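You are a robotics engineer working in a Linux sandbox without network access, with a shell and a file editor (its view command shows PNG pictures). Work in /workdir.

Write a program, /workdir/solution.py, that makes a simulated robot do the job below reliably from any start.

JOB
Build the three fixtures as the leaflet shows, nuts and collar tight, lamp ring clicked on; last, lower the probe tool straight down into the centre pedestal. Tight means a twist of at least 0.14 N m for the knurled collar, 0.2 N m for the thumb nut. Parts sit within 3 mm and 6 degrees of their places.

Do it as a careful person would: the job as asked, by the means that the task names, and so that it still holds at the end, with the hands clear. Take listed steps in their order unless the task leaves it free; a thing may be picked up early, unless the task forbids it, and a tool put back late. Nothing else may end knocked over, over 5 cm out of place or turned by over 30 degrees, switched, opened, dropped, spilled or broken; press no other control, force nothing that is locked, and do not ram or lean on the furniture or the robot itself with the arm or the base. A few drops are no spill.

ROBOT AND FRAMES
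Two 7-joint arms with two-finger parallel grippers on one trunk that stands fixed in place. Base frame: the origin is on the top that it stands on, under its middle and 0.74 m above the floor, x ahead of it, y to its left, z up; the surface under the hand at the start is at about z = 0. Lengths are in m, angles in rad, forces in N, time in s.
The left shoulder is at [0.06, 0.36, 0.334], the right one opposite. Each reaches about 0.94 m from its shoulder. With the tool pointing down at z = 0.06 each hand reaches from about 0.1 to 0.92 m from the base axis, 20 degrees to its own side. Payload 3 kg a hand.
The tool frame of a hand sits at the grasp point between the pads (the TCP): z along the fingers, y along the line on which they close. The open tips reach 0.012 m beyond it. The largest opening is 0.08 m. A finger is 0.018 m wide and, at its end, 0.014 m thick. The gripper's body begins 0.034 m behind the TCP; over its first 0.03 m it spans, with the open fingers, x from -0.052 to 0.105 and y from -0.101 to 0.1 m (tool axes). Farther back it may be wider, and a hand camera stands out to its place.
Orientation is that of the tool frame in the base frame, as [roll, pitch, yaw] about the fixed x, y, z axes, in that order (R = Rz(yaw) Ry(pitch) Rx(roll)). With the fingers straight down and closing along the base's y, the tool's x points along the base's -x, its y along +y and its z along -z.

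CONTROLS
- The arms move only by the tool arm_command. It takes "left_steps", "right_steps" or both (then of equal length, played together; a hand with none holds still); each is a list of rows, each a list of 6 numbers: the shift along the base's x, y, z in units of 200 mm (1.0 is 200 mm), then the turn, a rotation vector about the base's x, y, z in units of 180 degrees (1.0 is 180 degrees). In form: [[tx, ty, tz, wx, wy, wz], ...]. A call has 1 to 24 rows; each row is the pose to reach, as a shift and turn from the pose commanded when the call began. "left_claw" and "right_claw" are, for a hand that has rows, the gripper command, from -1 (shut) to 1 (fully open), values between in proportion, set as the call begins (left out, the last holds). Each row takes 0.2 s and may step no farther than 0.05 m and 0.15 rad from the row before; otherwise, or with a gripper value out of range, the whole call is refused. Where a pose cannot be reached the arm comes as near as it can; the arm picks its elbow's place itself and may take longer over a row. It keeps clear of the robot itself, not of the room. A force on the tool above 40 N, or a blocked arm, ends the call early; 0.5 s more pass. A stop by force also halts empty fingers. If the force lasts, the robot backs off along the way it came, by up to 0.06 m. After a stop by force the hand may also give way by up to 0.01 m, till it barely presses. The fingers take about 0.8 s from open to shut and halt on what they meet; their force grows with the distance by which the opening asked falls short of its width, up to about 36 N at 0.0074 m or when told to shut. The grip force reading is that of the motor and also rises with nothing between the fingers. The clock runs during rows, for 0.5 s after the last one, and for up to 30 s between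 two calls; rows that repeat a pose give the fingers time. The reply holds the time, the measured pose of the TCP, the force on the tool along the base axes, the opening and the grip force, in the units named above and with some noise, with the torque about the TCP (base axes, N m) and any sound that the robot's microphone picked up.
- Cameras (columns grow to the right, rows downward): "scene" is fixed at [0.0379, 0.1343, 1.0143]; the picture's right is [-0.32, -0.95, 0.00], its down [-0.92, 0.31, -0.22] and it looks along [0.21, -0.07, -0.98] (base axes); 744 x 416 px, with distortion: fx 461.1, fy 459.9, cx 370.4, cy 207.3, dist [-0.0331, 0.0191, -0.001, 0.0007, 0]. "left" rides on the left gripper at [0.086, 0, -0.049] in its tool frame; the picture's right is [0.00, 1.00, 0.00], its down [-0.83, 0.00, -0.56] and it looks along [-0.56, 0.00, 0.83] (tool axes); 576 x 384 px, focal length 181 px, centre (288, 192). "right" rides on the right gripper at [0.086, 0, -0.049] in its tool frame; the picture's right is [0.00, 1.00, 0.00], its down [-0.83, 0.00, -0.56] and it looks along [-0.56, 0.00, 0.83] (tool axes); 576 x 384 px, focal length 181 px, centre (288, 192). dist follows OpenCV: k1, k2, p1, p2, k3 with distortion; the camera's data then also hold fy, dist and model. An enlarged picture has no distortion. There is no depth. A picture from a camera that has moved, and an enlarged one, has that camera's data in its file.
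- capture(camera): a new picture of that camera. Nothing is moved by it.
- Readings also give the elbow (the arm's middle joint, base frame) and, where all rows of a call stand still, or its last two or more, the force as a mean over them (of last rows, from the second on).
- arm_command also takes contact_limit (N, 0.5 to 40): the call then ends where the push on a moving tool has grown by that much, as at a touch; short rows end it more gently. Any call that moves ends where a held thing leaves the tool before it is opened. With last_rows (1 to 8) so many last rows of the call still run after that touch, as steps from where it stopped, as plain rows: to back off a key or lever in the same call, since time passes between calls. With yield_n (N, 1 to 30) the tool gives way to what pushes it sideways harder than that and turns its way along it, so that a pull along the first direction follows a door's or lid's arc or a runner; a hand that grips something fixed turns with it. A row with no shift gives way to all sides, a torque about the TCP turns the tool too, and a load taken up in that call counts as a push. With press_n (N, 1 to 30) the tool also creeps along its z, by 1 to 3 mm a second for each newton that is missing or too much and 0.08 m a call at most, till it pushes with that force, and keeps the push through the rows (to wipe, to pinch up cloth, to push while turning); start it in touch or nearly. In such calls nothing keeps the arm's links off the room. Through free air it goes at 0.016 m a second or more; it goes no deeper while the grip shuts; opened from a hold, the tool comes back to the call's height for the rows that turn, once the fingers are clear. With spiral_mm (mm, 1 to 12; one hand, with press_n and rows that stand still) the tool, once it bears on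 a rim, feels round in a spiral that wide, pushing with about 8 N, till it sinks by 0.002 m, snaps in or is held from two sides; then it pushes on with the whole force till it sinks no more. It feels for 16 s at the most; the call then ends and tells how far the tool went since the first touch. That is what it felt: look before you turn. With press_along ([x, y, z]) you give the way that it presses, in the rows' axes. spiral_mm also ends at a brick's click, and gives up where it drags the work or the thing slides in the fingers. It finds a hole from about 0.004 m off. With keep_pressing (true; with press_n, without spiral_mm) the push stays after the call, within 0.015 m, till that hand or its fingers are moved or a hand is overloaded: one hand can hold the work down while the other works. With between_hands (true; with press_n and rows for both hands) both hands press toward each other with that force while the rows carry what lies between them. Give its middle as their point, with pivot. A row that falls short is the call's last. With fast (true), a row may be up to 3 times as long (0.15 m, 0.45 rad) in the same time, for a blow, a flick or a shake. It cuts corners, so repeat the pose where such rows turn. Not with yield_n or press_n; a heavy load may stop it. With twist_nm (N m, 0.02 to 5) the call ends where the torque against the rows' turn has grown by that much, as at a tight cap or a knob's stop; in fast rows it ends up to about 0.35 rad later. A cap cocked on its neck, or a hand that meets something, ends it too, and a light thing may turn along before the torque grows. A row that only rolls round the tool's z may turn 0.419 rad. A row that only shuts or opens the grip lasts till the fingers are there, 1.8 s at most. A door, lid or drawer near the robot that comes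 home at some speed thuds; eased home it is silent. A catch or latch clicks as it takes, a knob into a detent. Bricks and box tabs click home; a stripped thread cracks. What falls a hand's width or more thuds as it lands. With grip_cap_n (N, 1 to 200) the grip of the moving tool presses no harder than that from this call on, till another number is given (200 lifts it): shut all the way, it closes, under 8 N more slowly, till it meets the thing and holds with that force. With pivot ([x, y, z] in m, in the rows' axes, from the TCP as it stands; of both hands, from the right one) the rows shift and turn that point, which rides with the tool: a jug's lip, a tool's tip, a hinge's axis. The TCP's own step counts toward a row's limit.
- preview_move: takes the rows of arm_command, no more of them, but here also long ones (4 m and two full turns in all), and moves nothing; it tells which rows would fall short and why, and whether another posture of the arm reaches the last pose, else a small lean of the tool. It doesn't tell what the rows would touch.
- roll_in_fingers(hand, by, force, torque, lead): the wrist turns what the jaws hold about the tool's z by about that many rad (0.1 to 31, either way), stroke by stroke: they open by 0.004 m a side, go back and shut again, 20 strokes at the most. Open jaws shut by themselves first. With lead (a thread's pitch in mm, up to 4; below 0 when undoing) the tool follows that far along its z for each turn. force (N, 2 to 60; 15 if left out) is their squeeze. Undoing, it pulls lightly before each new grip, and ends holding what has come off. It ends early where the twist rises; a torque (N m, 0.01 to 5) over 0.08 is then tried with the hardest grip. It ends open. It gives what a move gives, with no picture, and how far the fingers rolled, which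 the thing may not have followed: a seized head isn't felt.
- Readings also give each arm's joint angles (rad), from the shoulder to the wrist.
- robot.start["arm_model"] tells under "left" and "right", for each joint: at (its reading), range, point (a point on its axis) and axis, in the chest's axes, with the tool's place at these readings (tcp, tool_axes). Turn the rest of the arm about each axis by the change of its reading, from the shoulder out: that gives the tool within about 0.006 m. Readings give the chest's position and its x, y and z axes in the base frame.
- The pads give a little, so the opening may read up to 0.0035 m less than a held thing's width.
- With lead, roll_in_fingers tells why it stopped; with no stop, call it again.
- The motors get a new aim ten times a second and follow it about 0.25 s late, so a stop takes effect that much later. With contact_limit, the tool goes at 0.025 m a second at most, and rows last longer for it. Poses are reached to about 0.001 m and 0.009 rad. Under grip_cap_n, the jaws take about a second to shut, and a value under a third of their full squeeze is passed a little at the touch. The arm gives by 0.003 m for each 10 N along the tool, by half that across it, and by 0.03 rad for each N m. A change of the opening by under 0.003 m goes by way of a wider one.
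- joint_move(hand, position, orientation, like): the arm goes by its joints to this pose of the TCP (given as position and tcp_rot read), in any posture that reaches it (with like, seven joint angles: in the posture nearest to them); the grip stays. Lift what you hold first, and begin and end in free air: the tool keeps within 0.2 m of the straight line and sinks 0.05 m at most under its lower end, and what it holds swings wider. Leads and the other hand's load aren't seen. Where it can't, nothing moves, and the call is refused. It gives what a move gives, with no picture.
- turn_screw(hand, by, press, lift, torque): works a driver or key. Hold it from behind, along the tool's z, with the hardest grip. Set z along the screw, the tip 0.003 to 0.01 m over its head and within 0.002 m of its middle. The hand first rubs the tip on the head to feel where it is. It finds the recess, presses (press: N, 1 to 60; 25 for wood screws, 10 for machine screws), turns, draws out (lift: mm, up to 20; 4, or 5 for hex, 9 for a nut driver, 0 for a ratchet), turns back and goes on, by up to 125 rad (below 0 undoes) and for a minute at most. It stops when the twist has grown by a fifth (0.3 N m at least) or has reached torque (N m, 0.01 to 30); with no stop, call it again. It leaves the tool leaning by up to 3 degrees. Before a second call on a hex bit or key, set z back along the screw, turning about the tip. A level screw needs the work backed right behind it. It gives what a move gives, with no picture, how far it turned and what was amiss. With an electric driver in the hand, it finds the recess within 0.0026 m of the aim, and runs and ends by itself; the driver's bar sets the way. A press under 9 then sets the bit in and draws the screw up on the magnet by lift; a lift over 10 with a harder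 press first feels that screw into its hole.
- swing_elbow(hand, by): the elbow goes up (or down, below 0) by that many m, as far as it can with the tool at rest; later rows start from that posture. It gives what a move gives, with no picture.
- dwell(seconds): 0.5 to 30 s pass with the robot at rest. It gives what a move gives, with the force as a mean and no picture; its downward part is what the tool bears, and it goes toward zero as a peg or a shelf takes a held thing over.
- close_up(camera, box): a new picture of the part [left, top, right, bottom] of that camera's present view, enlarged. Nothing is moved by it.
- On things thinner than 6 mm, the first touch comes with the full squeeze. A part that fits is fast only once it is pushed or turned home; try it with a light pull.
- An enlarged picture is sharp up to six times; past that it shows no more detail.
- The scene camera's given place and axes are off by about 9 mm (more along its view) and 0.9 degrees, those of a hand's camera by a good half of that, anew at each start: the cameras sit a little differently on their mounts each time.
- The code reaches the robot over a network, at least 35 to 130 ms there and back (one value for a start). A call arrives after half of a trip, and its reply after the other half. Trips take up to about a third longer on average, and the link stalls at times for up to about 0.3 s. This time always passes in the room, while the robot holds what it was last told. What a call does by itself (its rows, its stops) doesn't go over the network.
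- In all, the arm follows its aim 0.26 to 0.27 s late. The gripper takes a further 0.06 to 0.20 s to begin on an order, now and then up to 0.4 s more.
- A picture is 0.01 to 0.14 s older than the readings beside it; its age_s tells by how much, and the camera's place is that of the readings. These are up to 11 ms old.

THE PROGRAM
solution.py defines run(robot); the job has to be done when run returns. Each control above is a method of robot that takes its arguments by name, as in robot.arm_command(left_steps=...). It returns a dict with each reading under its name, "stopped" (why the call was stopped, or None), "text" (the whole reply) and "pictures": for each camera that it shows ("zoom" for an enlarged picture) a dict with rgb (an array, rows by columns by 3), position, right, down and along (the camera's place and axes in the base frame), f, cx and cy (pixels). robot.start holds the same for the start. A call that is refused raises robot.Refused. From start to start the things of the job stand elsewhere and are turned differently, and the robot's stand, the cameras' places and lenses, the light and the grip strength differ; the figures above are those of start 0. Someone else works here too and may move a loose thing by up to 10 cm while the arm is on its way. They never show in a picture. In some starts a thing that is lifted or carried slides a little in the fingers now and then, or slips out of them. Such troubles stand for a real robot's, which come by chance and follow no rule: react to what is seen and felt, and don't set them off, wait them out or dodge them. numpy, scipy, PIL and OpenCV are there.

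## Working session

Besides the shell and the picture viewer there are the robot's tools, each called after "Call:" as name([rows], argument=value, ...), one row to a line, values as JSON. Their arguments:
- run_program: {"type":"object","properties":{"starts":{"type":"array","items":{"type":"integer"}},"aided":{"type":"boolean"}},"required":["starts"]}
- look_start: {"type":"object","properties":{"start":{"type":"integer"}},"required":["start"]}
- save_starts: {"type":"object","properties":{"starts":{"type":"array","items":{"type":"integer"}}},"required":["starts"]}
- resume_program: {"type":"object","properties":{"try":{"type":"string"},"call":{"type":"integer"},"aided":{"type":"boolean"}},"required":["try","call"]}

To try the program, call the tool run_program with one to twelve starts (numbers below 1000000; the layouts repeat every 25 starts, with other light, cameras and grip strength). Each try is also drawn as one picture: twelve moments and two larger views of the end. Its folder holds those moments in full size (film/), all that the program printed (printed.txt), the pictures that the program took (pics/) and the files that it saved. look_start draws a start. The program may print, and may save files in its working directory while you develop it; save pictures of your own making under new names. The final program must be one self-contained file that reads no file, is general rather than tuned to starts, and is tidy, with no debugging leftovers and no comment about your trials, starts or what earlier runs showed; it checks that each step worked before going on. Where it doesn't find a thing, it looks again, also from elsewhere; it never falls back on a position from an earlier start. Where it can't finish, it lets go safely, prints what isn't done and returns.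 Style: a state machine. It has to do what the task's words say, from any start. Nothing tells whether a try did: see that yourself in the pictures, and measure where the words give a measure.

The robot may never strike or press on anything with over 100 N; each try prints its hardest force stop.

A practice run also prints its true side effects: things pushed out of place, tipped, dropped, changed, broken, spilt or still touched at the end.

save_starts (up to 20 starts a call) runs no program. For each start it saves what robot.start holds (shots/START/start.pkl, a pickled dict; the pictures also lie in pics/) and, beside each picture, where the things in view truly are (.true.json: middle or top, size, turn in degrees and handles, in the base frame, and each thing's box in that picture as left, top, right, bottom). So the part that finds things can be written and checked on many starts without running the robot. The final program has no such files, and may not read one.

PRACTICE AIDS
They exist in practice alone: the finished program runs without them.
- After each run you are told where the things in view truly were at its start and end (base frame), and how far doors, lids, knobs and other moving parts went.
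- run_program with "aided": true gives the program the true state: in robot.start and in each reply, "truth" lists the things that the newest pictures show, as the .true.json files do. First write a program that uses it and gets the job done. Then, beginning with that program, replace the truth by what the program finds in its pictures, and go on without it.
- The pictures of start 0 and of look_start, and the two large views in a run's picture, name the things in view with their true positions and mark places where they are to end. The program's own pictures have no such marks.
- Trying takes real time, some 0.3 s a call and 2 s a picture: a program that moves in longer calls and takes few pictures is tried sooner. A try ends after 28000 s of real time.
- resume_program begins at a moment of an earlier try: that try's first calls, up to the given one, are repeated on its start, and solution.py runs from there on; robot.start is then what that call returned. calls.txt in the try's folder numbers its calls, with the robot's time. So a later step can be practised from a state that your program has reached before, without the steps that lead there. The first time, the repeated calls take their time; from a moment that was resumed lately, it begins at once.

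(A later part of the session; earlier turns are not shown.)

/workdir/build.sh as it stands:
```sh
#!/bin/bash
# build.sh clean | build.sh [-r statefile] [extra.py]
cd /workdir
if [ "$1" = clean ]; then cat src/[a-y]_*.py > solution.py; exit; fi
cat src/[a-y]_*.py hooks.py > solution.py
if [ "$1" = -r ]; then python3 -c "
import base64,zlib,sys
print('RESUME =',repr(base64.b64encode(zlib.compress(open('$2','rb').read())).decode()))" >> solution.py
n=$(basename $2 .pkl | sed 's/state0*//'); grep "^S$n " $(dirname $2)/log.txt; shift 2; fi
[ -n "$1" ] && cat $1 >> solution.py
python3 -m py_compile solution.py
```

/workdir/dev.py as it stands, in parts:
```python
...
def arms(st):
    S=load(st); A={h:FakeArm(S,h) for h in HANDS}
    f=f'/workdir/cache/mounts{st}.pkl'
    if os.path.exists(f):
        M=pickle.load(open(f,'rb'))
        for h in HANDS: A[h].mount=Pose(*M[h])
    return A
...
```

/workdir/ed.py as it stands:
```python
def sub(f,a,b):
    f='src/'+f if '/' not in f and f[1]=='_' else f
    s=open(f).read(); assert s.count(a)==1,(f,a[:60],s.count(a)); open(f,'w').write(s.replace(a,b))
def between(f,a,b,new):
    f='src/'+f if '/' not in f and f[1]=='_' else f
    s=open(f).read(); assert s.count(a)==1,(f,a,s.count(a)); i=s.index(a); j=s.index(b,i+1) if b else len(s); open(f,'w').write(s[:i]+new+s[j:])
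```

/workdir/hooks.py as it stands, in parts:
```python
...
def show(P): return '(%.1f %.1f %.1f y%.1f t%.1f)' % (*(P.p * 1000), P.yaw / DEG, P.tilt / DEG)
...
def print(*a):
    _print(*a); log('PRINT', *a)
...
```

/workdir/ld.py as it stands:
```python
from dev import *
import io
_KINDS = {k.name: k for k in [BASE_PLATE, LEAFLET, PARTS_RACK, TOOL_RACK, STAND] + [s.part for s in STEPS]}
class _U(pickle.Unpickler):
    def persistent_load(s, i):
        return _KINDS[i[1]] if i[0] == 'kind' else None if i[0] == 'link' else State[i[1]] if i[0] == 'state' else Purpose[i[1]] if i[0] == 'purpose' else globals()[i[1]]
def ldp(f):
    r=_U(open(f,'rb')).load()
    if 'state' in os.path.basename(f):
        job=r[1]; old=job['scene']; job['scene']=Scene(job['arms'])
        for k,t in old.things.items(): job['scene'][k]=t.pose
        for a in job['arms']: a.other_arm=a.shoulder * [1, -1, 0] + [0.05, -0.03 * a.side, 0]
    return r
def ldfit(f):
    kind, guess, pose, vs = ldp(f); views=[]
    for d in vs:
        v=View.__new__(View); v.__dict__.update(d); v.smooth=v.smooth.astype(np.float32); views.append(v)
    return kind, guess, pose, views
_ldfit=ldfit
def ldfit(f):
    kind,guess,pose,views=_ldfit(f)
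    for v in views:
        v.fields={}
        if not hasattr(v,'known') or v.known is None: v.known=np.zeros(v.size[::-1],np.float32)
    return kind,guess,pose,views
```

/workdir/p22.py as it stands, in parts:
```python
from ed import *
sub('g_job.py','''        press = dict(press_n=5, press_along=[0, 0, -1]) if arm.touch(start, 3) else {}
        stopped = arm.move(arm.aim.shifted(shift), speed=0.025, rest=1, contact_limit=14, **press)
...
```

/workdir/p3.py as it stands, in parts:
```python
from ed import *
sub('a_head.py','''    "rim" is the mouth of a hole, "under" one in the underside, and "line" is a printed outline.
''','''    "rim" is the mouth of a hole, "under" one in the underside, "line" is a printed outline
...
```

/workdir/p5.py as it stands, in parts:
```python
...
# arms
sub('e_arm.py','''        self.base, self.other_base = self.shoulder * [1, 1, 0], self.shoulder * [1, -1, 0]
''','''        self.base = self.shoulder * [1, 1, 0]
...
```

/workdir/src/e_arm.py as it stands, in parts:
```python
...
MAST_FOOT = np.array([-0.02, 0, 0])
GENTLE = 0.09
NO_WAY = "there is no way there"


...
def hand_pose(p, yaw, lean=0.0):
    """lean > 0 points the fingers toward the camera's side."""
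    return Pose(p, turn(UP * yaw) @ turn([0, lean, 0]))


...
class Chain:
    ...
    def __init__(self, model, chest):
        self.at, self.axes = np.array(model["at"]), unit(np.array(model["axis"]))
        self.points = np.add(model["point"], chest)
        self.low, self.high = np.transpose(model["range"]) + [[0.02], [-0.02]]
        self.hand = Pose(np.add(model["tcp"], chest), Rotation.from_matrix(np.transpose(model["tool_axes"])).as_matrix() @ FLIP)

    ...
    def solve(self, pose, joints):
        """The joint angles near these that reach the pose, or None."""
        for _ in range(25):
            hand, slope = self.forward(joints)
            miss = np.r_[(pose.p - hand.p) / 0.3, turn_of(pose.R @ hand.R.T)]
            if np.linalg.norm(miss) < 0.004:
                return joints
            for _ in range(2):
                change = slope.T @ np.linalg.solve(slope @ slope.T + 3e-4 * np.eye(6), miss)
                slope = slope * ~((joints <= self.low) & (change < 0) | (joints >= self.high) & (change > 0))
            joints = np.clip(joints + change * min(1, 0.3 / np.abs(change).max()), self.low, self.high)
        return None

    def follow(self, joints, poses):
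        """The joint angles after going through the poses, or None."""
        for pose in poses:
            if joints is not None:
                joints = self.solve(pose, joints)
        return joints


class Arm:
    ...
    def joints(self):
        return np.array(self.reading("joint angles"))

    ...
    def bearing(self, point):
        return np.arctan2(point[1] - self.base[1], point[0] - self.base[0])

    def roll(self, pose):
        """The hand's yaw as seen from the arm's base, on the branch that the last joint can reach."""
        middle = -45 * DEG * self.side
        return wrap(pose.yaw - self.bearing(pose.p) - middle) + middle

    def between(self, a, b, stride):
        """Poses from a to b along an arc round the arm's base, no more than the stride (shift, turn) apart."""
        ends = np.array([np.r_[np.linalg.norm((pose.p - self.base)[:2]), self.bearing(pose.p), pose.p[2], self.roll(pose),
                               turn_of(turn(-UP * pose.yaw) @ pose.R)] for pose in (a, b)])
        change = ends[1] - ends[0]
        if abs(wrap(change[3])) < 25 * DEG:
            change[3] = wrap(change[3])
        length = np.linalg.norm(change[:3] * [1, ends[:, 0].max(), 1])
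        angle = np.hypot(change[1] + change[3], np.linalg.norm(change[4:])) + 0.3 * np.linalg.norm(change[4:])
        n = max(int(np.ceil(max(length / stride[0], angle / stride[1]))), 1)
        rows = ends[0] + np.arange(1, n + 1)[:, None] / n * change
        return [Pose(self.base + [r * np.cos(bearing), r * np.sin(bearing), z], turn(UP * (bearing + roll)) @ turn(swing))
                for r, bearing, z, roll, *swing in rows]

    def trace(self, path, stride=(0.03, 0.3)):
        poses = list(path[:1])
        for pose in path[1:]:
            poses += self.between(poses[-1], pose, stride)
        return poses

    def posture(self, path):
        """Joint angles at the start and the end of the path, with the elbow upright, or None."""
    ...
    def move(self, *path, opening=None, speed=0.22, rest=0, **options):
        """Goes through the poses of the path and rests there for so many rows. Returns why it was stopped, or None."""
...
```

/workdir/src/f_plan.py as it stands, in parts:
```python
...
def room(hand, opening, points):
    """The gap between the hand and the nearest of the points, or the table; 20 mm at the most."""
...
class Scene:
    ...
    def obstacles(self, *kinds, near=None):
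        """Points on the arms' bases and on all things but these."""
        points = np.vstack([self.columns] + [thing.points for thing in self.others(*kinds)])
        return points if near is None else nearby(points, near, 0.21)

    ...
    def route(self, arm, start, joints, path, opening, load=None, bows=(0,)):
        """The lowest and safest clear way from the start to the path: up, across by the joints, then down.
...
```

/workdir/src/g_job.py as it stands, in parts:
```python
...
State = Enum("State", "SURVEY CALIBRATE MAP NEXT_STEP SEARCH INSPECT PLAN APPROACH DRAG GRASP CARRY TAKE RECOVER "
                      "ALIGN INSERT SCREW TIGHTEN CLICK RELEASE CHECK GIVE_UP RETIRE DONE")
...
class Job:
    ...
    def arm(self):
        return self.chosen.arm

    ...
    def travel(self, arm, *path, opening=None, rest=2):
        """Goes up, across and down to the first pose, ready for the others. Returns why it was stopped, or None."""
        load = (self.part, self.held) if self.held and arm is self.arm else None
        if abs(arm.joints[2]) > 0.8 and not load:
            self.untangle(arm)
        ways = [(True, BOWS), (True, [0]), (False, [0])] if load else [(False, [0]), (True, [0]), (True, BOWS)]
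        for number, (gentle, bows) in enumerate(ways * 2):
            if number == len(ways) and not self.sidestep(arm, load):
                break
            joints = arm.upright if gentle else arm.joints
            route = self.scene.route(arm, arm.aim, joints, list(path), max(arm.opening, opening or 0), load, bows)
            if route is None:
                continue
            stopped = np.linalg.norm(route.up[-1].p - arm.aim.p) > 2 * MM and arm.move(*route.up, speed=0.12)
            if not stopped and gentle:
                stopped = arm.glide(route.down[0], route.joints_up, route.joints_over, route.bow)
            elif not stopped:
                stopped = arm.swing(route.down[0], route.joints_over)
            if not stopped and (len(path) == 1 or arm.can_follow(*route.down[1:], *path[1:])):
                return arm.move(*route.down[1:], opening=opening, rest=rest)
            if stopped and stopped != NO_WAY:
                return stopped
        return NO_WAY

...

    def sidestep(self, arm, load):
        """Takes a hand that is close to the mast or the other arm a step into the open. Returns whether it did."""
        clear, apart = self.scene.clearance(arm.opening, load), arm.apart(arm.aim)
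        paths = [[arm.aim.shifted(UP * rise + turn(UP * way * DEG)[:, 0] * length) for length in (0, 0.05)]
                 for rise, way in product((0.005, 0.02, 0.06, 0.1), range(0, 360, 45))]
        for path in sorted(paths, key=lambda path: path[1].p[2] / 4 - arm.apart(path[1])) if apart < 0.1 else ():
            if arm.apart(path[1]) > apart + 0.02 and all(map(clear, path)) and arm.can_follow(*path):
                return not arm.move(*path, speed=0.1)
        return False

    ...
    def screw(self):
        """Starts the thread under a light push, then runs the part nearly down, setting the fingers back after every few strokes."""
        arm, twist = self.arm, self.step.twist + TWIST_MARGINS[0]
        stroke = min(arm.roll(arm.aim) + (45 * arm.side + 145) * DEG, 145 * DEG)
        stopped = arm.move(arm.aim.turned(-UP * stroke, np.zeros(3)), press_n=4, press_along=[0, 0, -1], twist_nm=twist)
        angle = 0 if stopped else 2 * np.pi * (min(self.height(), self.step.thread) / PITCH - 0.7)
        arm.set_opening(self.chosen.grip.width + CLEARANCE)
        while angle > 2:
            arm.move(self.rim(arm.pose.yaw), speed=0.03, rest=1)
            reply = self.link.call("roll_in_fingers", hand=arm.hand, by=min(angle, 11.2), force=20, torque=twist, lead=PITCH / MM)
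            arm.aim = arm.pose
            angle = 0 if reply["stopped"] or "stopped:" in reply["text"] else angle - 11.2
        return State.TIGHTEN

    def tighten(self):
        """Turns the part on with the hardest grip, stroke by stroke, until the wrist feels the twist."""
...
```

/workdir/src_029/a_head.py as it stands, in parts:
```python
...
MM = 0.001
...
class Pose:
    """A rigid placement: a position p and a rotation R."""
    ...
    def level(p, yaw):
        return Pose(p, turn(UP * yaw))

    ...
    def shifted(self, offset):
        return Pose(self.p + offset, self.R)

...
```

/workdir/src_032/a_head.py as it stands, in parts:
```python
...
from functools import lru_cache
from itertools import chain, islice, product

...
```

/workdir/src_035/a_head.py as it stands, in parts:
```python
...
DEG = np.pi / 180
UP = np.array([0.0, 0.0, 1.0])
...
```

```bash
cd /workdir; grep -h "roll_in_fingers" runs/05[01]_start*/log.txt runs/046*/log.txt | sed -E 's/.*#([0-9]+) t([0-9]+) (.).*-> \(([^)]*)\).* q(\[[^]]*\]).*strokes: ([0-9]+).*/\1 \3 \4 \5 \6/' | awk '{print $2,$6,$8,$9}' | sed -E 's/\[.*,//' | tr '\n' ';' | cut -c1-2500; echo; grep -n "#19[4-9] \|#20[0-3] " runs/051_start44/log.txt | sed -E 's/.*#([0-9]+) .*-> \(([^)]*)\).* q(\[[^]]*\]).*/\1 \2 \3/'; n=$(grep -n "did not get tight" runs/051_start44/log.txt | head -1 | cut -d: -f1); sed -n "$((n)),$((n+32))p" runs/051_start44/log.txt | cut -c1-300
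```

```text
r y45.6 0.6] 5;r y123.3 -0.6] 6;r y38.6 0.6] 5;l y-112.0 -0.6] 6;l y146.2 -2.1] 5;l y120.7 -2.5] 4;l y141.6 -2.5] 5;l y-112.4 -0.6] 6;l y145.5 -2.1] 5;l y106.3 -2.7] 4;l y-127.0 -0.8] 5;l y131.2 -2.3] 5;l y112.9 -2.6] 4;r y28.7 0.2] 5;r y70.0 -0.3] 4;l y82.8 -3.3] 5;l y160.3 -2.0] 5;l y96.6 -3.0] 4;r y23.2 0.3] 5;r y-78.7 1.7] 5;r y15.9 0.5] 5;l y-126.9 -1.0] 5;l y-167.0 -1.6] 3;l y-112.2 -0.6] 6;l y145.9 -2.1] 5;l y72.8 -3.3] 4;r y45.1 0.5] 5;r y123.2 -0.7] 6;r y38.9 0.6] 5;l y-112.2 -0.5] 6;l y145.9 -2.1] 5;l y121.5 -2.5] 4;l y-111.9 -0.6] 6;l y146.4 -2.1] 5;l y-118.3 -0.7] 5;l y-127.0 -0.8] 5;l y131.1 -2.3] 5;l y-169.1 -1.4] 4;r y28.8 0.2] 5;r y43.9 0.1] 5;l y-112.1 -0.7] 6;l y145.7 -2.2] 5;l y88.8 -3.0] 4;l y-141.8 -1.1] 5;l y116.2 -2.6] 5;l y163.2 -1.8] 4;r y29.0 0.2] 5;l y-112.2 -0.6] 6;l y145.7 -2.1] 5;l y-119.5 -0.7] 5;l y-127.2 -0.8] 5;l y131.1 -2.3] 5;l y-140.8 -1.0] 4;

194 309.7 36.2 50.7 y170.2 t0.2 [-0.0,0.4,0.7,2.6,-0.9,0.4,-1.8]
195 309.7 36.2 50.6 y170.2 t0.1 [-0.0,0.4,0.7,2.6,-0.9,0.4,-1.8]
196 308.3 37.5 43.6 y170.2 t0.1 [0.0,0.4,0.7,2.6,-0.9,0.3,-1.7]
197 309.9 35.7 42.9 y-112.2 t1.1 [0.3,0.4,0.5,2.6,-0.6,0.2,-0.6]
198 309.9 36.2 45.1 y-112.1 t0.1 [0.3,0.3,0.5,2.6,-0.6,0.3,-0.6]
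199 309.8 36.0 42.9 y145.9 t0.8 [-0.0,0.5,0.8,2.6,-1.0,0.4,-2.1]
200 309.4 36.0 44.8 y145.9 t0.2 [-0.0,0.5,0.8,2.6,-1.0,0.4,-2.1]
201 309.9 35.7 43.7 y72.8 t0.6 [-0.2,0.6,0.9,2.6,-1.2,0.5,-3.3]
278:S55 #201 TIGHTEN first thumb nut real 644 
202 309.9 35.7 43.7 y72.8 t0.6 [-0.2,0.6,0.9,2.6,-1.2,0.5,-3.3]
203 310.3 35.6 46.4 y44.6 t0.2 [-0.6,1.2,1.3,2.5,-1.6,1.1,-3.6]
PRINT first thumb nut: it did not get tight
S56 #297 RELEASE first thumb nut real 741 height -1.53
   #298 t529 l1  {'left_claw': -0.19} -> (310.7 35.7 43.1 y44.5 t0.4) o32.9 F[0.4, -0.5, -0.3] T[0.0, -0.02, 0.0] q[-0.6,1.2,1.3,2.5,-1.6,1.1,-3.6] 
  *#299 t530 l5   -> (311.5 35.4 49.7 y44.5 t0.3) o32.9 F[-1.0, 0.5, -0.9] T[0.0, -0.01, 0.01] q[-0.6,1.2,1.3,2.5,-1.6,1.1,-3.7] left hand out of reach, approached as far as the arm can: row 1 (row 1: joint 7 at its end (1 is at the shoulder); short by 0.009 m and 0.0 rad)
S57 #299 CHECK first thumb nut real 743 
  FIT33 refine first thumb nut sup 0.93 n268 d=[-0.12 -0.02  0.13] (310.3 36.4 24.1 y-75.0 t0.0)
S58 #300 PLAN first thumb nut real 744 
S59 #300 APPROACH first thumb nut real 744 left grip (0.0 0.0 20.0 y15.0 t0.0) w24 goal (309.9 36.0 24.0 y-75.0 t0.0) SEAT
  *#301 t532 l3   -> (312.6 34.4 64.1 y45.0 t1.0) o32.9 F[-0.2, -0.1, -0.2] T[-0.02, 0.01, -0.03] q[-0.7,1.3,1.4,2.5,-1.6,1.2,-3.6] left hand out of reach, approached as far as the arm can: row 2 (row 2: joint 7 at its end (1 is at the shoulder); short by 0.009 m and 0.017 rad)
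   #302 t533 l2   -> (314.5 33.8 75.7 y45.5 t1.6) o32.9 F[0.9, 0.5, -0.3] T[-0.01, 0.0, -0.01] q[-0.7,1.2,1.4,2.6,-1.5,1.1,-3.6] 
   #303 preview left hand would fall short: row 1, 2, 3, 4, 5, 6, 7, 8, 9, 10, 11, 12, 13, 14, 15 (row 1: joint 7 at its end (1 is at the shoulder); short by 0.002 m 
S60 #303 PLAN first thumb nut real 748 
S61 #303 APPROACH first thumb nut real 748 left grip (0.0 0.0 20.0 y30.0 t0.0) w24 goal (309.9 36.0 24.0 y-75.0 t0.0) SEAT
   #304 preview left hand would fall short: row 1, 2, 3, 4, 5, 6, 7, 8, 9, 10, 11, 12, 13 (row 1: joint 7 at its end (1 is at the shoulder); short by 0.002 m and 0.14
   #305 preview left hand would fall short: row 1, 2, 3, 4, 5, 6, 7, 8, 9, 10, 11, 12, 13 (row 1: joint 7 at its end (1 is at the shoulder); short by 0.002 m and 0.14
S62 #305 PLAN first thumb nut real 750 
S63 #305 APPROACH first thumb nut real 750 left grip (0.0 0.0 20.0 y0.0 t0.0) w24 goal (309.9 36.0 24.0 y-60.0 t0.0) SEAT
   #306 preview left hand would fall short: row 1, 2, 3, 4, 5, 6, 7, 8, 9, 10, 11, 12, 13, 14, 15, 16, 17 (row 1: joint 7 at its end (1 is at the shoulder); short by 
   #307 preview left hand would fall short: row 1, 2, 3, 4, 5, 6, 7, 8, 9, 10, 11, 12, 13, 14, 15, 16, 17 (row 1: joint 7 at its end (1 is at the shoulder); short by 
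S64 #307 PLAN first thumb nut real 753 
S65 #307 APPROACH first thumb nut real 753 left grip (0.0 0.0 20.0 y45.0 t0.0) w24 goal (309.9 36.0 24.0 y-90.0 t0.0) SEAT
   #308 preview left hand would fall short: row 1, 2, 3, 4, 5, 6, 7, 8, 9, 10 (row 1: joint 7 at its end (1 is at the shoulder); short by 0.002 m and 0.14 rad; anothe
   #309 preview left hand would fall short: row 1, 2, 3, 4, 5, 6, 7, 8, 9, 10 (row 1: joint 7 at its end (1 is at the shoulder); short by 0.002 m and 0.14 rad; anothe
S66 #309 PLAN first thumb nut real 755 
S67 #309 APPROACH first thumb nut real 755 left grip (0.0 0.0 20.0 y-15.0 t0.0) w24 goal (309.9 36.0 24.0 y-45.0 t0.0) SEAT
   #310 preview left hand would fall short: row 1, 2, 3, 4, 5, 6, 7, 8, 9, 10, 11, 12, 13, 14, 15, 16, 17, 18, 19, 20 (row 1: joint 7 at its end (1 is at the shoulder
   #311 preview left hand would fall short: row 1, 2, 3, 4, 5, 6, 7, 8, 9, 10, 11, 12, 13, 14, 15, 16, 17, 18, 19, 20 (row 1: joint 7 at its end (1 is at the shoulder
S68 #311 PLAN first thumb nut real 758 
S69 #311 APPROACH first thumb nut real 758 left grip (0.0 0.0 20.0 y60.0 t0.0) w24 goal (309.9 36.0 24.0 y-105.0 t0.0) SEAT
   #312 preview left hand would fall short: row 1, 2, 3, 4, 5, 6, 7, 8 (row 1: joint 7 at its end (1 is at the shoulder); short by 0.002 m and 0.14 rad; another postu
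   #313 preview left hand would fall short: row 1, 2, 3, 4, 5, 6, 7, 8 (row 1: joint 7 at its end (1 is at the shoulder); short by 0.002 m and 0.14 rad; another postu
S70 #313 PLAN first thumb nut real 761 
S71 #313 APPROACH first thumb nut real 761 left grip (0.0 0.0 20.0 y-30.0 t0.0) w24 goal (309.9 36.0 24.0 y-30.0 t0.0) SEAT
```

```bash
cd /workdir; cat > t15.py <<'E'
from ld import *
import sys
class L: pass
for f,q in (('state058.pkl',[-0.6,1.2,1.3,2.5,-1.6,1.1,-3.66]),('state060.pkl',[-0.7,1.2,1.4,2.6,-1.5,1.1,-3.63])):
    st,job,n=ldp('runs/051_start44/'+f); sc=job['scene']; arm=sc.arms[0]
    print(arm.chain.low,arm.chain.high)
    q=arm.chain.solve(arm.aim,np.array(q)); print(q,show(arm.aim))
    arm.link=L(); arm.link.readings={'left_joint angles':q,'left_opening':0.033}
    print('roll',arm.roll(arm.aim)/DEG,'upright',arm.upright)
    for h in (0.01,0.02,0.04,0.08,0.12): print(h,arm.chain.follow(q,arm.trace([arm.aim,arm.aim.shifted(UP*h)])))
    for back in (0,0.05,0.1):
        point = np.r_[arm.aim.p[:2], max(arm.aim.p[2], 0.2)] - [back, 0, 0]
        r=sc.route(arm, arm.aim, q, [hand_pose(point, arm.bearing(point))], 0.033)
        print(back,r and show(r.up[-1]),arm.posture([hand_pose(point, arm.bearing(point))]))
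E
python3 t15.py
```

```text
[-2.84 -1.71 -2.84  0.12 -2.84 -0.56 -3.63] [2.84 1.71 2.84 3.02 2.84 3.1  2.06]
None (311.5 35.4 49.7 yaw 44.5 tilt 0.3)
roll 96.73758562298332 upright [ 0.92  0.27 -0.    2.67 -0.02  0.2   1.7 ]
0.01 None
0.02 None
0.04 None
0.08 None
0.12 None
0 None (array([ 0.91, -0.19,  0.  ,  2.67, -0.  ,  0.66,  0.  ]), array([ 0.91, -0.19,  0.  ,  2.67, -0.  ,  0.66,  0.  ]))
0.05 None (array([ 1.02, -0.27,  0.  ,  2.76, -0.  ,  0.66,  0.  ]), array([ 1.02, -0.27,  0.  ,  2.76, -0.  ,  0.66,  0.  ]))
0.1 None (array([ 1.13, -0.35,  0.  ,  2.83, -0.  ,  0.66,  0.  ]), array([ 1.13, -0.35,  0.  ,  2.83, -0.  ,  0.66,  0.  ]))
[-2.84 -1.71 -2.84  0.12 -2.84 -0.56 -3.63] [2.84 1.71 2.84 3.02 2.84 3.1  2.06]
None (312.4 34.5 76.1 yaw 45.0 tilt 1.0)
roll 97.2273252310023 upright [ 0.91  0.18 -0.    2.69 -0.03  0.25  1.72]
0.01 None
0.02 None
0.04 None
0.08 None
0.12 None
0 None (array([ 0.91, -0.18,  0.  ,  2.67, -0.  ,  0.66,  0.  ]), array([ 0.91, -0.18,  0.  ,  2.67, -0.  ,  0.66,  0.  ]))
0.05 None (array([ 1.01, -0.27,  0.  ,  2.75, -0.  ,  0.66,  0.  ]), array([ 1.01, -0.27,  0.  ,  2.75, -0.  ,  0.66,  0.  ]))
0.1 None (array([ 1.13, -0.35,  0.  ,  2.83, -0.  ,  0.66,  0.  ]), array([ 1.13, -0.35,  0.  ,  2.83, -0.  ,  0.66,  0.  ]))
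```

```bash
cd /workdir; cat > p23.py <<'E'
from ed import *
sub('a_head.py','import chain, islice, product','import chain, islice, product, takewhile')
sub('e_arm.py','''        """The joint angles near these that reach the pose, or None."""
''','''        """The joint angles near these that reach the pose, or None. A joint that is right at its end may stay there."""
        low, high = np.clip(joints, self.low - JOINT_MARGIN, self.low), np.clip(joints, self.high, self.high + JOINT_MARGIN)
''')
sub('e_arm.py','~((joints <= self.low) & (change < 0) | (joints >= self.high) & (change > 0))','~((joints <= low) & (change < 0) | (joints >= high) & (change > 0))')
sub('e_arm.py','np.abs(change).max()), self.low, self.high)','np.abs(change).max()), low, high)')
sub('e_arm.py','+ [[0.02], [-0.02]]','+ [[JOINT_MARGIN], [-JOINT_MARGIN]]')
sub('e_arm.py','GENTLE = 0.09\n','GENTLE = 0.09\nJOINT_MARGIN = 0.02\n')
sub('e_arm.py','''    def between(self, a, b, stride):''','''    def unwinding(self):
        """Poses that turn the hand about its own axis, in small steps, until the last joint is well off its ends."""
        last = self.joints[6]
        angle = self.side * (np.clip(last, self.chain.low[6] + 1.1, self.chain.high[6] - 1.1) - last)
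        return [self.aim * Pose.level((0, 0, 0), yaw) for yaw in np.linspace(0, angle, int(abs(angle) / 0.2) + 1)]

    def between(self, a, b, stride):''')
sub('g_job.py','''            if number == len(ways) and not self.sidestep(arm, load):''','''            if number == len(ways) and not (self.sidestep(arm, load) or not load and self.unwind(arm)):''')
sub('g_job.py','''    def sidestep(self, arm, load):''','''    def unwind(self, arm):
        """Turns a hand whose last joint is at an end back, as far as there is room. Returns whether it did."""
        poses, points = arm.unwinding(), self.scene.obstacles(near=arm.aim.p)
        free = list(takewhile(lambda pose: room(pose, arm.opening, points) > 2 * MM, poses))
        return len(poses) > 3 and len(free) > 1 and not arm.move(*free)

    def sidestep(self, arm, load):''')
sub('g_job.py','''        return State.TIGHTEN

''','''        arm.move(*arm.unwinding())
        return State.TIGHTEN

''')
E
python3 p23.py; cat > t15.py <<'E'
from ld import *
import sys
class L: pass
for f,q in (('state055.pkl',[-0.2,0.6,0.9,2.6,-1.2,0.5,-3.3]),('state058.pkl',[-0.6,1.2,1.3,2.5,-1.6,1.1,-3.66]),('state060.pkl',[-0.7,1.2,1.4,2.6,-1.5,1.1,-3.65])):
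    st,job,n=ldp('runs/051_start44/'+f); sc=job['scene']; arm=sc.arms[0]
    q0=np.array(q); q=arm.chain.solve(arm.aim,q0); print(q,show(arm.aim)); q=q0 if q is None else q
    arm.link=L(); arm.link.readings={'left_joint angles':q,'left_opening':0.033}
    U=arm.unwinding(); print([(round(arm.roll(p)/DEG),round(room(p,0.033,sc.obstacles(near=p.p))*1000)) for p in U],[round(p.yaw/DEG) for p in arm.trace([arm.aim]+U,(0.04,0.14))])
    q=arm.chain.follow(q,U[1:]); arm.aim=U[-1]; print(q)
    rest = hand_pose((0.36, 0.64 * arm.side, 0.28), 20 * DEG * arm.side)
    r=sc.route(arm, arm.aim, q, [rest], 0.033); print(r and show(r.up[-1]))
E
python3 t15.py; grep "^S" runs/051_start21/log.txt | grep NEXT_STEP | awk '{print $NF}' | tr '\n' ' '; echo;  grep "^S" runs/050_start42/log.txt | grep NEXT_STEP | awk '{print $NF}' | tr '\n' ' '; ps aux --sort=-%cpu | head -4 | cut -c1-150
```

```text
[-0.22  0.57  0.93  2.56 -1.16  0.5  -3.27] (309.9 35.7 43.7 yaw 72.8 tilt 0.6)
[(125, 13), (-221, 13), (-206, 13), (-192, 13)] [73, 73, 80, 87, 94, 101, 108, 116]
[-0.12  0.5   0.84  2.57 -1.07  0.43 -2.58]
(309.5 35.4 103.7 yaw 115.5 tilt 0.6)
[-0.63  1.2   1.29  2.53 -1.58  1.11 -3.65] (311.5 35.4 49.7 yaw 44.5 tilt 0.3)
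[(97, 3), (110, 3), (122, 3), (-225, 3), (-212, 3), (-199, 3)] [44, 44, 51, 57, 64, 70, 77, 83, 89, 96, 102, 109]
[-0.63  1.2   1.29  2.53 -1.58  1.11 -2.53]
(311.3 35.4 337.7 yaw 108.7 tilt 0.3)
[-0.69  1.28  1.39  2.56 -1.58  1.23 -3.65] (312.4 34.5 76.1 yaw 45.0 tilt 1.0)
[(97, 20), (110, 20), (123, 20), (-224, 20), (-211, 20), (-199, 20)] [45, 45, 51, 58, 64, 71, 77, 84, 90, 96, 103, 109]
[-0.69  1.28  1.39  2.56 -1.58  1.23 -2.53]
(311.7 34.9 352.1 yaw 109.2 tilt 1.0)
117 244 350 390 677 903 1093 1182 1237 1553 1674 1836 1923 2484 2650 2816 2909 2968 3025 
104 147 207 328 495 750 785 834 882 972 996 1039 1073 1215 1330 1409 1445 1478 1507 USER       PID %CPU %MEM    VSZ   RSS TTY      STAT START   TIME COMMAND
root         1  0.7  0.3  65004 12656 ?        S<Ll 12:09   0:27 /process_api --firecracker-init --addr 0.0.0.0:2024 --max-ws-buffer-size 32768 --bloc
root       437  0.2  0.0      0     0 ?        I    12:09   0:10 [kdamond.0]
```

```bash
cd /workdir; cat > x.py <<'E'
_SINCE=[time.time()]
def STOP(job,state):
    if state is State.NEXT_STEP: _SINCE[0]=time.time()
    return time.time()-_SINCE[0]>1000
E
./build.sh x.py; rm -rf src_052; cp -r src src_052
```

```text
(no output)
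```

Call:
run_program(starts=[69,20,22,23])

```text
start 69: the program ran to its end; ended at 205 s after 145 calls; force stops 0; side effects: none; picture: runs/052_start69/film.png
truly, at the start (base frame, m): steel plate middle [0.22, 0.232, 0.003], turned -111.0 degrees; chrome barrel middle [0.405, 0.288, 0.022], turned -90.0 degrees; blue ring middle [0.194, 0.297, 0.005], turned -126.0 degrees; brass core middle [0.405, 0.246, 0.02], turned -90.0 degrees; trial key tool middle [0.405, -0.325, 0.056], turned -90.0 degrees; green cell middle [0.239, 0.411, 0.013], turned -85.0 degrees; spring contact middle [0.405, 0.204, 0.024], turned -90.0 degrees; pedestal barrel middle [0.405, 0.162, 0.035], turned -90.0 degrees; trial probe tool middle [0.405, -0.269, 0.047], turned -90.0 degrees; reader housing middle [0.339, -0.322, 0.007], turned -98.0 degrees; trial stylus tool middle [0.405, -0.381, 0.047], turned -90.0 degrees; knurled collar middle [0.36, 0.329, 0.007], turned -104.0 degrees; lamp ring middle [0.382, 0.397, 0.005], turned -61.0 degrees; thumb nut middle [0.505, 0.385, 0.009], turned -113.0 degrees; thumb nut middle [0.534, -0.454, 0.009], turned -99.0 degrees; leaflet middle [0.591, 0.038, 0.133], turned -93.0 degrees
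truly, at the end (base frame, m): rotary base middle [0.017, 0.252, 0.009], turned -133.0 degrees; steel plate middle [0.22, 0.232, 0.003], turned -111.0 degrees; chrome barrel middle [0.405, 0.288, 0.022], turned -90.0 degrees; blue ring middle [0.194, 0.297, 0.005], turned -126.0 degrees; brass core middle [0.405, 0.246, 0.02], turned -90.0 degrees; trial key tool middle [0.405, -0.325, 0.056], turned -90.0 degrees; pedestal block middle [0.234, -0.459, 0.02], turned -119.0 degrees; green cell middle [0.239, 0.411, 0.013], turned -85.0 degrees; spring contact middle [0.405, 0.204, 0.024], turned -90.0 degrees; pedestal barrel middle [0.405, 0.162, 0.035], turned -90.0 degrees; trial probe tool middle [0.405, -0.269, 0.047], turned -90.0 degrees; nest base middle [0.141, -0.216, 0.006], turned -113.0 degrees; reader housing middle [0.339, -0.322, 0.007], turned -98.0 degrees; trial stylus tool middle [0.405, -0.381, 0.047], turned -90.0 degrees; knurled collar middle [0.36, 0.329, 0.007], turned -104.0 degrees; lamp ring middle [0.382, 0.397, 0.005], turned -61.0 degrees
rotary base: it is not where it was
rotary base: there is no way to grip it
rotary base: there is no way to grip it
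rotary base: there is no way to grip it
rotary base: there is no way to grip it
Stopped at the rotary base: there is no way to grip it.
Not done: rotary base, pedestal block, nest base, first thumb nut, second thumb nut, chrome barrel, steel plate, brass core, blue ring, spring contact, green cell, pedestal barrel, knurled collar, lamp ring, reader housing, key tool, stylus tool, probe tool

start 20: the program ran to its end; ended at 1227 s after 622 calls; force stops 0; side effects: none; picture: runs/052_start20/film.png
truly, at the start (base frame, m): rotary base middle [0.169, 0.165, 0.009], turned -73.0 degrees; steel plate middle [0.325, 0.213, 0.014], turned -108.0 degrees; chrome barrel middle [0.405, 0.288, 0.022], turned -90.0 degrees; blue ring middle [0.212, 0.284, 0.005], turned -78.0 degrees; brass core middle [0.405, 0.246, 0.02], turned -90.0 degrees; trial key tool middle [0.405, -0.325, 0.056], turned -90.0 degrees; pedestal block middle [0.251, -0.402, 0.02], turned -72.0 degrees; green cell middle [0.3, 0.296, 0.013], turned -109.0 degrees; spring contact middle [0.405, 0.204, 0.024], turned -90.0 degrees; pedestal barrel middle [0.405, 0.162, 0.035], turned -90.0 degrees; trial probe tool middle [0.405, -0.269, 0.047], turned -90.0 degrees; nest base middle [0.182, -0.22, 0.006], turned -113.0 degrees; reader housing middle [0.287, -0.307, 0.007], turned -76.0 degrees; trial stylus tool middle [0.405, -0.381, 0.047], turned -90.0 degrees; knurled collar middle [0.464, 0.267, 0.007], turned -67.0 degrees; lamp ring middle [0.355, 0.325, 0.005], turned -126.0 degrees
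truly, at the end (base frame, m): rotary base middle [0.31, 0.068, 0.021], turned -90.0 degrees; steel plate middle [0.31, 0.082, 0.027], turned 90.0 degrees; chrome barrel middle [0.31, 0.082, 0.034], turned -90.0 degrees; blue ring middle [0.31, 0.081, 0.034], turned -32.0 degrees; brass core middle [0.31, 0.081, 0.045], turned -90.0 degrees; pedestal block middle [0.321, -0.05, 0.032], turned -90.0 degrees; green cell middle [0.346, -0.05, 0.031], turned -168.0 degrees; spring contact middle [0.31, -0.05, 0.042], turned -90.0 degrees; pedestal barrel middle [0.31, -0.05, 0.063], turned -89.0 degrees; trial probe tool middle [0.309, -0.051, 0.094], turned -90.0 degrees; nest base middle [0.31, -0.172, 0.018], turned -90.0 degrees; reader housing middle [0.309, -0.157, 0.028], turned -90.0 degrees; trial stylus tool middle [0.314, -0.173, 0.057], turned -91.0 degrees; knurled collar middle [0.31, -0.05, 0.053], turned -79.0 degrees; lamp ring middle [0.31, -0.05, 0.092], turned -110.0 degrees; thumb nut middle [0.31, 0.036, 0.033], turned 169.0 degrees

start 22: the program ran to its end; ended at 1616 s after 825 calls; force stops 1, the hardest at 40 N; side effects: none; picture: runs/052_start22/film.png
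truly, at the start (base frame, m): rotary base middle [0.184, 0.128, 0.009], turned -120.0 degrees; steel plate middle [0.296, 0.245, 0.003], turned -112.0 degrees; chrome barrel middle [0.405, 0.288, 0.022], turned -90.0 degrees; blue ring middle [0.182, 0.346, 0.005], turned -120.0 degrees; brass core middle [0.405, 0.246, 0.02], turned -90.0 degrees; trial key tool middle [0.405, -0.325, 0.056], turned -90.0 degrees; pedestal block middle [0.193, -0.365, 0.02], turned -57.0 degrees; green cell middle [0.296, 0.389, 0.013], turned -103.0 degrees; spring contact middle [0.405, 0.204, 0.024], turned -90.0 degrees; pedestal barrel middle [0.405, 0.162, 0.035], turned -90.0 degrees; trial probe tool middle [0.405, -0.269, 0.047], turned -90.0 degrees; nest base middle [0.158, -0.222, 0.006], turned -62.0 degrees; reader housing middle [0.316, -0.362, 0.007], turned -82.0 degrees; trial stylus tool middle [0.405, -0.381, 0.047], turned -90.0 degrees; knurled collar middle [0.33, 0.339, 0.007], turned -109.0 degrees; lamp ring middle [0.376, 0.413, 0.005], turned -100.0 degrees
truly, at the end (base frame, m): rotary base middle [0.31, 0.068, 0.021], turned -90.0 degrees; steel plate middle [0.31, 0.082, 0.027], turned 90.0 degrees; chrome barrel middle [0.309, 0.082, 0.034], turned -79.0 degrees; blue ring middle [0.309, 0.082, 0.034], turned -88.0 degrees; brass core middle [0.31, 0.082, 0.045], turned -88.0 degrees; trial key tool middle [0.309, 0.083, 0.07], turned -90.0 degrees; pedestal block middle [0.321, -0.05, 0.032], turned -89.0 degrees; green cell middle [0.346, -0.05, 0.031], turned 137.0 degrees; spring contact middle [0.31, -0.05, 0.042], turned -85.0 degrees; pedestal barrel middle [0.31, -0.05, 0.063], turned -86.0 degrees; trial probe tool middle [0.31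, -0.049, 0.094], turned -90.0 degrees; nest base middle [0.31, -0.172, 0.018], turned -90.0 degrees; reader housing middle [0.31, -0.155, 0.028], turned -90.0 degrees; trial stylus tool middle [0.314, -0.171, 0.057], turned -90.0 degrees; knurled collar middle [0.31, -0.05, 0.053], turned -105.0 degrees; lamp ring middle [0.31, -0.05, 0.092], turned -145.0 degrees
blue ring: it is not where it was

start 23: the program ran to its end; ended at 1231 s after 588 calls; force stops 0; side effects: none; picture: runs/052_start23/film.png
truly, at the start (base frame, m): steel plate middle [0.274, 0.225, 0.003], turned -62.0 degrees; chrome barrel middle [0.405, 0.288, 0.022], turned -90.0 degrees; brass core middle [0.405, 0.246, 0.02], turned -90.0 degrees; trial key tool middle [0.405, -0.325, 0.056], turned -90.0 degrees; pedestal block middle [0.294, -0.469, 0.02], turned -74.0 degrees; green cell middle [0.414, 0.397, 0.013], turned -72.0 degrees; spring contact middle [0.405, 0.204, 0.024], turned -90.0 degrees; pedestal barrel middle [0.405, 0.162, 0.035], turned -90.0 degrees; trial probe tool middle [0.405, -0.269, 0.047], turned -90.0 degrees; nest base middle [0.212, -0.292, 0.006], turned -77.0 degrees; reader housing middle [0.297, -0.34, 0.007], turned -99.0 degrees; trial stylus tool middle [0.405, -0.381, 0.047], turned -90.0 degrees; knurled collar middle [0.349, 0.3, 0.007], turned -110.0 degrees; lamp ring middle [0.292, 0.332, 0.005], turned -60.0 degrees; thumb nut middle [0.48, 0.368, 0.009], turned -101.0 degrees; thumb nut middle [0.457, -0.455, 0.009], turned -79.0 degrees
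truly, at the end (base frame, m): rotary base middle [0.31, 0.068, 0.021], turned -90.0 degrees; steel plate middle [0.31, 0.082, 0.027], turned -90.0 degrees; chrome barrel middle [0.31, 0.082, 0.034], turned -89.0 degrees; blue ring middle [0.31, 0.081, 0.034], turned -6.0 degrees; brass core middle [0.31, 0.081, 0.045], turned -89.0 degrees; trial key tool middle [0.31, 0.081, 0.07], turned -90.0 degrees; pedestal block middle [0.321, -0.05, 0.032], turned -89.0 degrees; green cell middle [0.346, -0.05, 0.031], turned -71.0 degrees; spring contact middle [0.31, -0.05, 0.042], turned -89.0 degrees; pedestal barrel middle [0.31, -0.05, 0.063], turned -89.0 degrees; trial probe tool middle [0.311, -0.049, 0.094], turned -89.0 degrees; nest base middle [0.31, -0.172, 0.018], turned -90.0 degrees; reader housing middle [0.311, -0.157, 0.028], turned -90.0 degrees; trial stylus tool middle [0.316, -0.173, 0.057], turned -90.0 degrees; knurled collar middle [0.31, -0.05, 0.053], turned -89.0 degrees; lamp ring middle [0.31, -0.05, 0.092], turned -30.0 degrees
```

```bash
cd /workdir; ./ls1 runs/052_start*; grep -B3 -A3 "passed its limit" runs/052_start22/log.txt | cut -c1-300; grep "^S\|FIT\|leads\|rotary" runs/052_start69/log.txt | cut -c1-200 | head -50; grep "FIT.*key" runs/052_start20/log.txt | tail -1
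```

```text
== runs/052_start20
S76 1155s chrome barrel: seatL spiral
S86 1216s steel plate: insp fetchL seatL spiral
S139 1519s green cell: seatR refused
S182 1888s reader housing: fetchL refused seatR
S208 2086s stylus tool: seatR spiral
== runs/052_start22
S4 132s rotary base: seatR spiral
S14 217s pedestal block: fetchR dragR search×2 insp fetchR seatL
S38 376s nest base: fetchR seatL spiral
S84 1322s chrome barrel: seatL spiral
S121 1487s blue ring: dragL search×2 insp fetchL 40N! insp [is not where was] search×2 insp search×3 insp search×3 insp fetchL seatL spiral
S161 1913s spring contact: seatL spiral
S220 2533s reader housing: fetchR seatR spiral
S246 2633s stylus tool: seatR spiral
== runs/052_start23
S30 302s nest base: fetchL seatL spiral
S86 1257s steel plate: insp seatR spiral
== runs/052_start69
S4 126s rotary base: fetchL [is not where was] search×2 insp dragL dragL dragL dragL search×4 insp [there is no way to gri] insp [there is no way to gri] insp [there is no way to gri] insp [there is no way to gri] GIVEUP(S31)
   #426 t916 l5   -> (224.1 296.0 31.2 y-30.0 t39.7) o38.1 F[0.1, -0.2, 0.2] T[0.0, 0.0, 0.0] q[0.4,0.2,0.0,2.9,-0.1,0.7,0.0] 
   #427 t918 l4   -> (224.5 295.4 29.7 y-29.9 t40.4) o38.1 F[-0.5, 0.0, 1.2] T[0.0, -0.04, 0.01] q[0.4,0.2,0.0,2.9,-0.1,0.7,0.0] 
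  *#428 t920 l8  {'contact_limit': 6} -> (213.8 303.3 15.1 y-29.9 t40.0) o38.1 F[-0.2, -0.5, 2.4] T[-0.01, 0.03, 0.01] q[0.4,0.3,0.0,2.9,-0.1,0.7,0.0] 
  *#429 t921 l1  {'left_claw': -1.0} -> (214.0 302.9 15.1 y-29.9 t40.1) o28.4 F[0.0, 0.8, 0.6] T[0.0, 0.04, -0.01] q[0.4,0.3,0.0,2.9,-0.1,0.7,0.0] stop row 1: the force on the tool passed its limit at 40 N (the readings are from after the stop)
S131 #429 CARRY blue ring real 1541 
   #430 t922 l3   -> (231.4 293.7 39.6 y-29.9 t40.0) o30.1 F[-0.4, 0.6, 0.1] T[-0.02, -0.01, -0.02] q[0.4,0.2,0.0,2.9,-0.1,0.8,-0.0] 
   #431 preview ok
S1 #0 SURVEY rotary base real 0 
S2 #12 CALIBRATE rotary base real 18 
S3 #41 MAP rotary base real 90 
     rotary base (130.9 194.2 -0.1 y-113.4 t0.0)
S4 #41 NEXT_STEP rotary base real 126 
S5 #41 PLAN rotary base real 126 
S6 #41 APPROACH rotary base real 127 left grip (0.0 0.0 15.8 y0.0 t35.0) w52 goal (190.0 49.9 0.0 y-90.0 t0.0) FETCH
  FIT1 refine rotary base sup 0.15 n248 d=[7.09 2.99 0.  ] (138.0 197.2 -0.1 y-120.3 t0.0)
  FIT2 refine rotary base sup 0.14 n250 d=[7.02 2.86 0.  ] (138.0 197.1 -0.1 y59.7 t0.0)
  FIT3 refine rotary base sup 0.20 n199 d=[ 5.49 -6.48  0.  ] (147.5 213.4 -0.0 y59.7 t0.0)
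PRINT rotary base: it is not where it was
S7 #52 SEARCH rotary base real 177 
  FIT4 refine rotary base sup 0.09 n795 d=[ 3.61 -2.61  0.  ] (134.6 191.6 -0.1 y-117.8 t0.0)
  *leads [ 99 239   8] t0
S8 #58 SEARCH rotary base real 187 
S9 #58 INSPECT rotary base real 187 
  FIT5 refine rotary base sup 0.91 n255 d=[ 0.29 -0.37 -0.18] (99.7 238.1 -0.2 y-120.2 t0.0)
  FIT6 refine rotary base sup 0.55 n249 d=[ 0.29 -0.33 -0.18] (99.7 238.2 -0.2 y59.7 t0.0)
  FIT7 refine rotary base sup 0.50 n255 d=[ 0.27 -0.47 -0.06] (113.8 262.2 -0.1 y59.8 t0.0)
  FIT8 refine rotary base sup 0.50 n176 d=[ 2.19 -0.19  0.04] (101.6 238.3 16.3 y128.1 t180.0)
  FIT9 refine rotary base sup 0.54 n176 d=[ 2.19 -0.19  0.05] (101.6 238.3 16.4 y-57.9 t180.0)
  FIT10 refine rotary base sup 0.31 n173 d=[6.85 7.81 0.06] (92.2 222.1 16.4 y175.6 t180.0)
  FIT11 slanted rotary base sup 0.91 n255 d=[-0.03  0.07 -0.54] (99.7 238.2 -0.7 y-120.3 t0.2)
S10 #61 PLAN rotary base real 195 
S11 #61 APPROACH rotary base real 197 left grip (0.6 6.2 18.2 y18.3 t45.0) w72 goal (138.9 229.9 -0.2 y-120.2 t0.0) DRAG
S12 #79 PLAN rotary base real 211 
S13 #79 APPROACH rotary base real 213 left grip (2.2 1.2 18.2 y33.3 t50.0) w72 goal (-0.1 232.7 -0.2 y-120.2 t0.0) DRAG
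S14 #97 PLAN rotary base real 229 
S15 #97 APPROACH rotary base real 231 left grip (-27.5 46.3 18.2 y33.3 t50.0) w-8 goal (-0.1 232.7 -0.2 y-120.2 t0.0) DRAG
S16 #105 PLAN rotary base real 240 
S17 #105 APPROACH rotary base real 242 left grip (-47.0 45.1 18.2 y48.3 t50.0) w-8 goal (-23.8 197.7 -0.2 y-120.2 t0.0) DRAG
  FIT12 refine rotary base sup 0.90 n323 d=[-0.13 -0.   -0.15] (99.6 238.1 -0.3 y-120.3 t0.1)
  FIT13 refine rotary base sup 0.56 n324 d=[-0.15 -0.04 -0.17] (99.6 238.1 -0.4 y59.7 t0.1)
  FIT14 refine rotary base sup 0.56 n309 d=[-0.06  0.07 -0.04] (113.8 262.4 -0.2 y59.8 t0.0)
S18 #109 DRAG rotary base real 248 
S19 #114 SEARCH rotary base real 271 
S20 #114 SEARCH rotary base real 271 
S21 #114 SEARCH rotary base real 271 
  FIT15 refine rotary base sup 0.04 n1004 d=[-3.27  4.63  0.  ] (96.3 242.8 -0.3 y-116.9 t0.1)
  *leads [ 17 253   8] t0
S22 #120 SEARCH rotary base real 281 
S23 #120 INSPECT rotary base real 281 
  FIT16 refine rotary base sup 0.78 n526 d=[ 0.23 -0.62  0.05] (17.2 252.3 0.0 y-133.5 t0.1)
  FIT17 refine rotary base sup 0.40 n515 d=[ 0.26 -0.59  0.04] (17.2 252.3 0.0 y46.5 t0.1)
  FIT18 refine rotary base sup 0.46 n559 d=[ 0.02 -0.53 -0.01] (36.2 272.7 -0.0 y47.1 t0.0)
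  FIT19 refine rotary base sup 0.37 n352 d=[ 0.9  -0.19 -0.02] (17.8 252.7 16.3 y110.3 t180.0)
  FIT20 refine rotary base sup 0.42 n352 d=[ 0.88 -0.21 -0.04] (17.8 252.7 16.3 y-52.7 t180.0)
  FIT21 refine rotary base sup 0.22 n348 d=[ 6.36  5.56 -0.01] (4.0 238.2 16.3 y34.1 t180.0)
  FIT22 slanted rotary base sup 0.80 n528 d=[ 0.02 -0.09  0.26] (17.2 252.2 0.3 y-133.4 t0.8)
S24 #130 PLAN rotary base real 308 
  FIT94 refine key tool sup 0.86 n317 d=[-0.11  0.13 -0.11] (310.7 81.6 39.1 y-90.8 t0.1)
```

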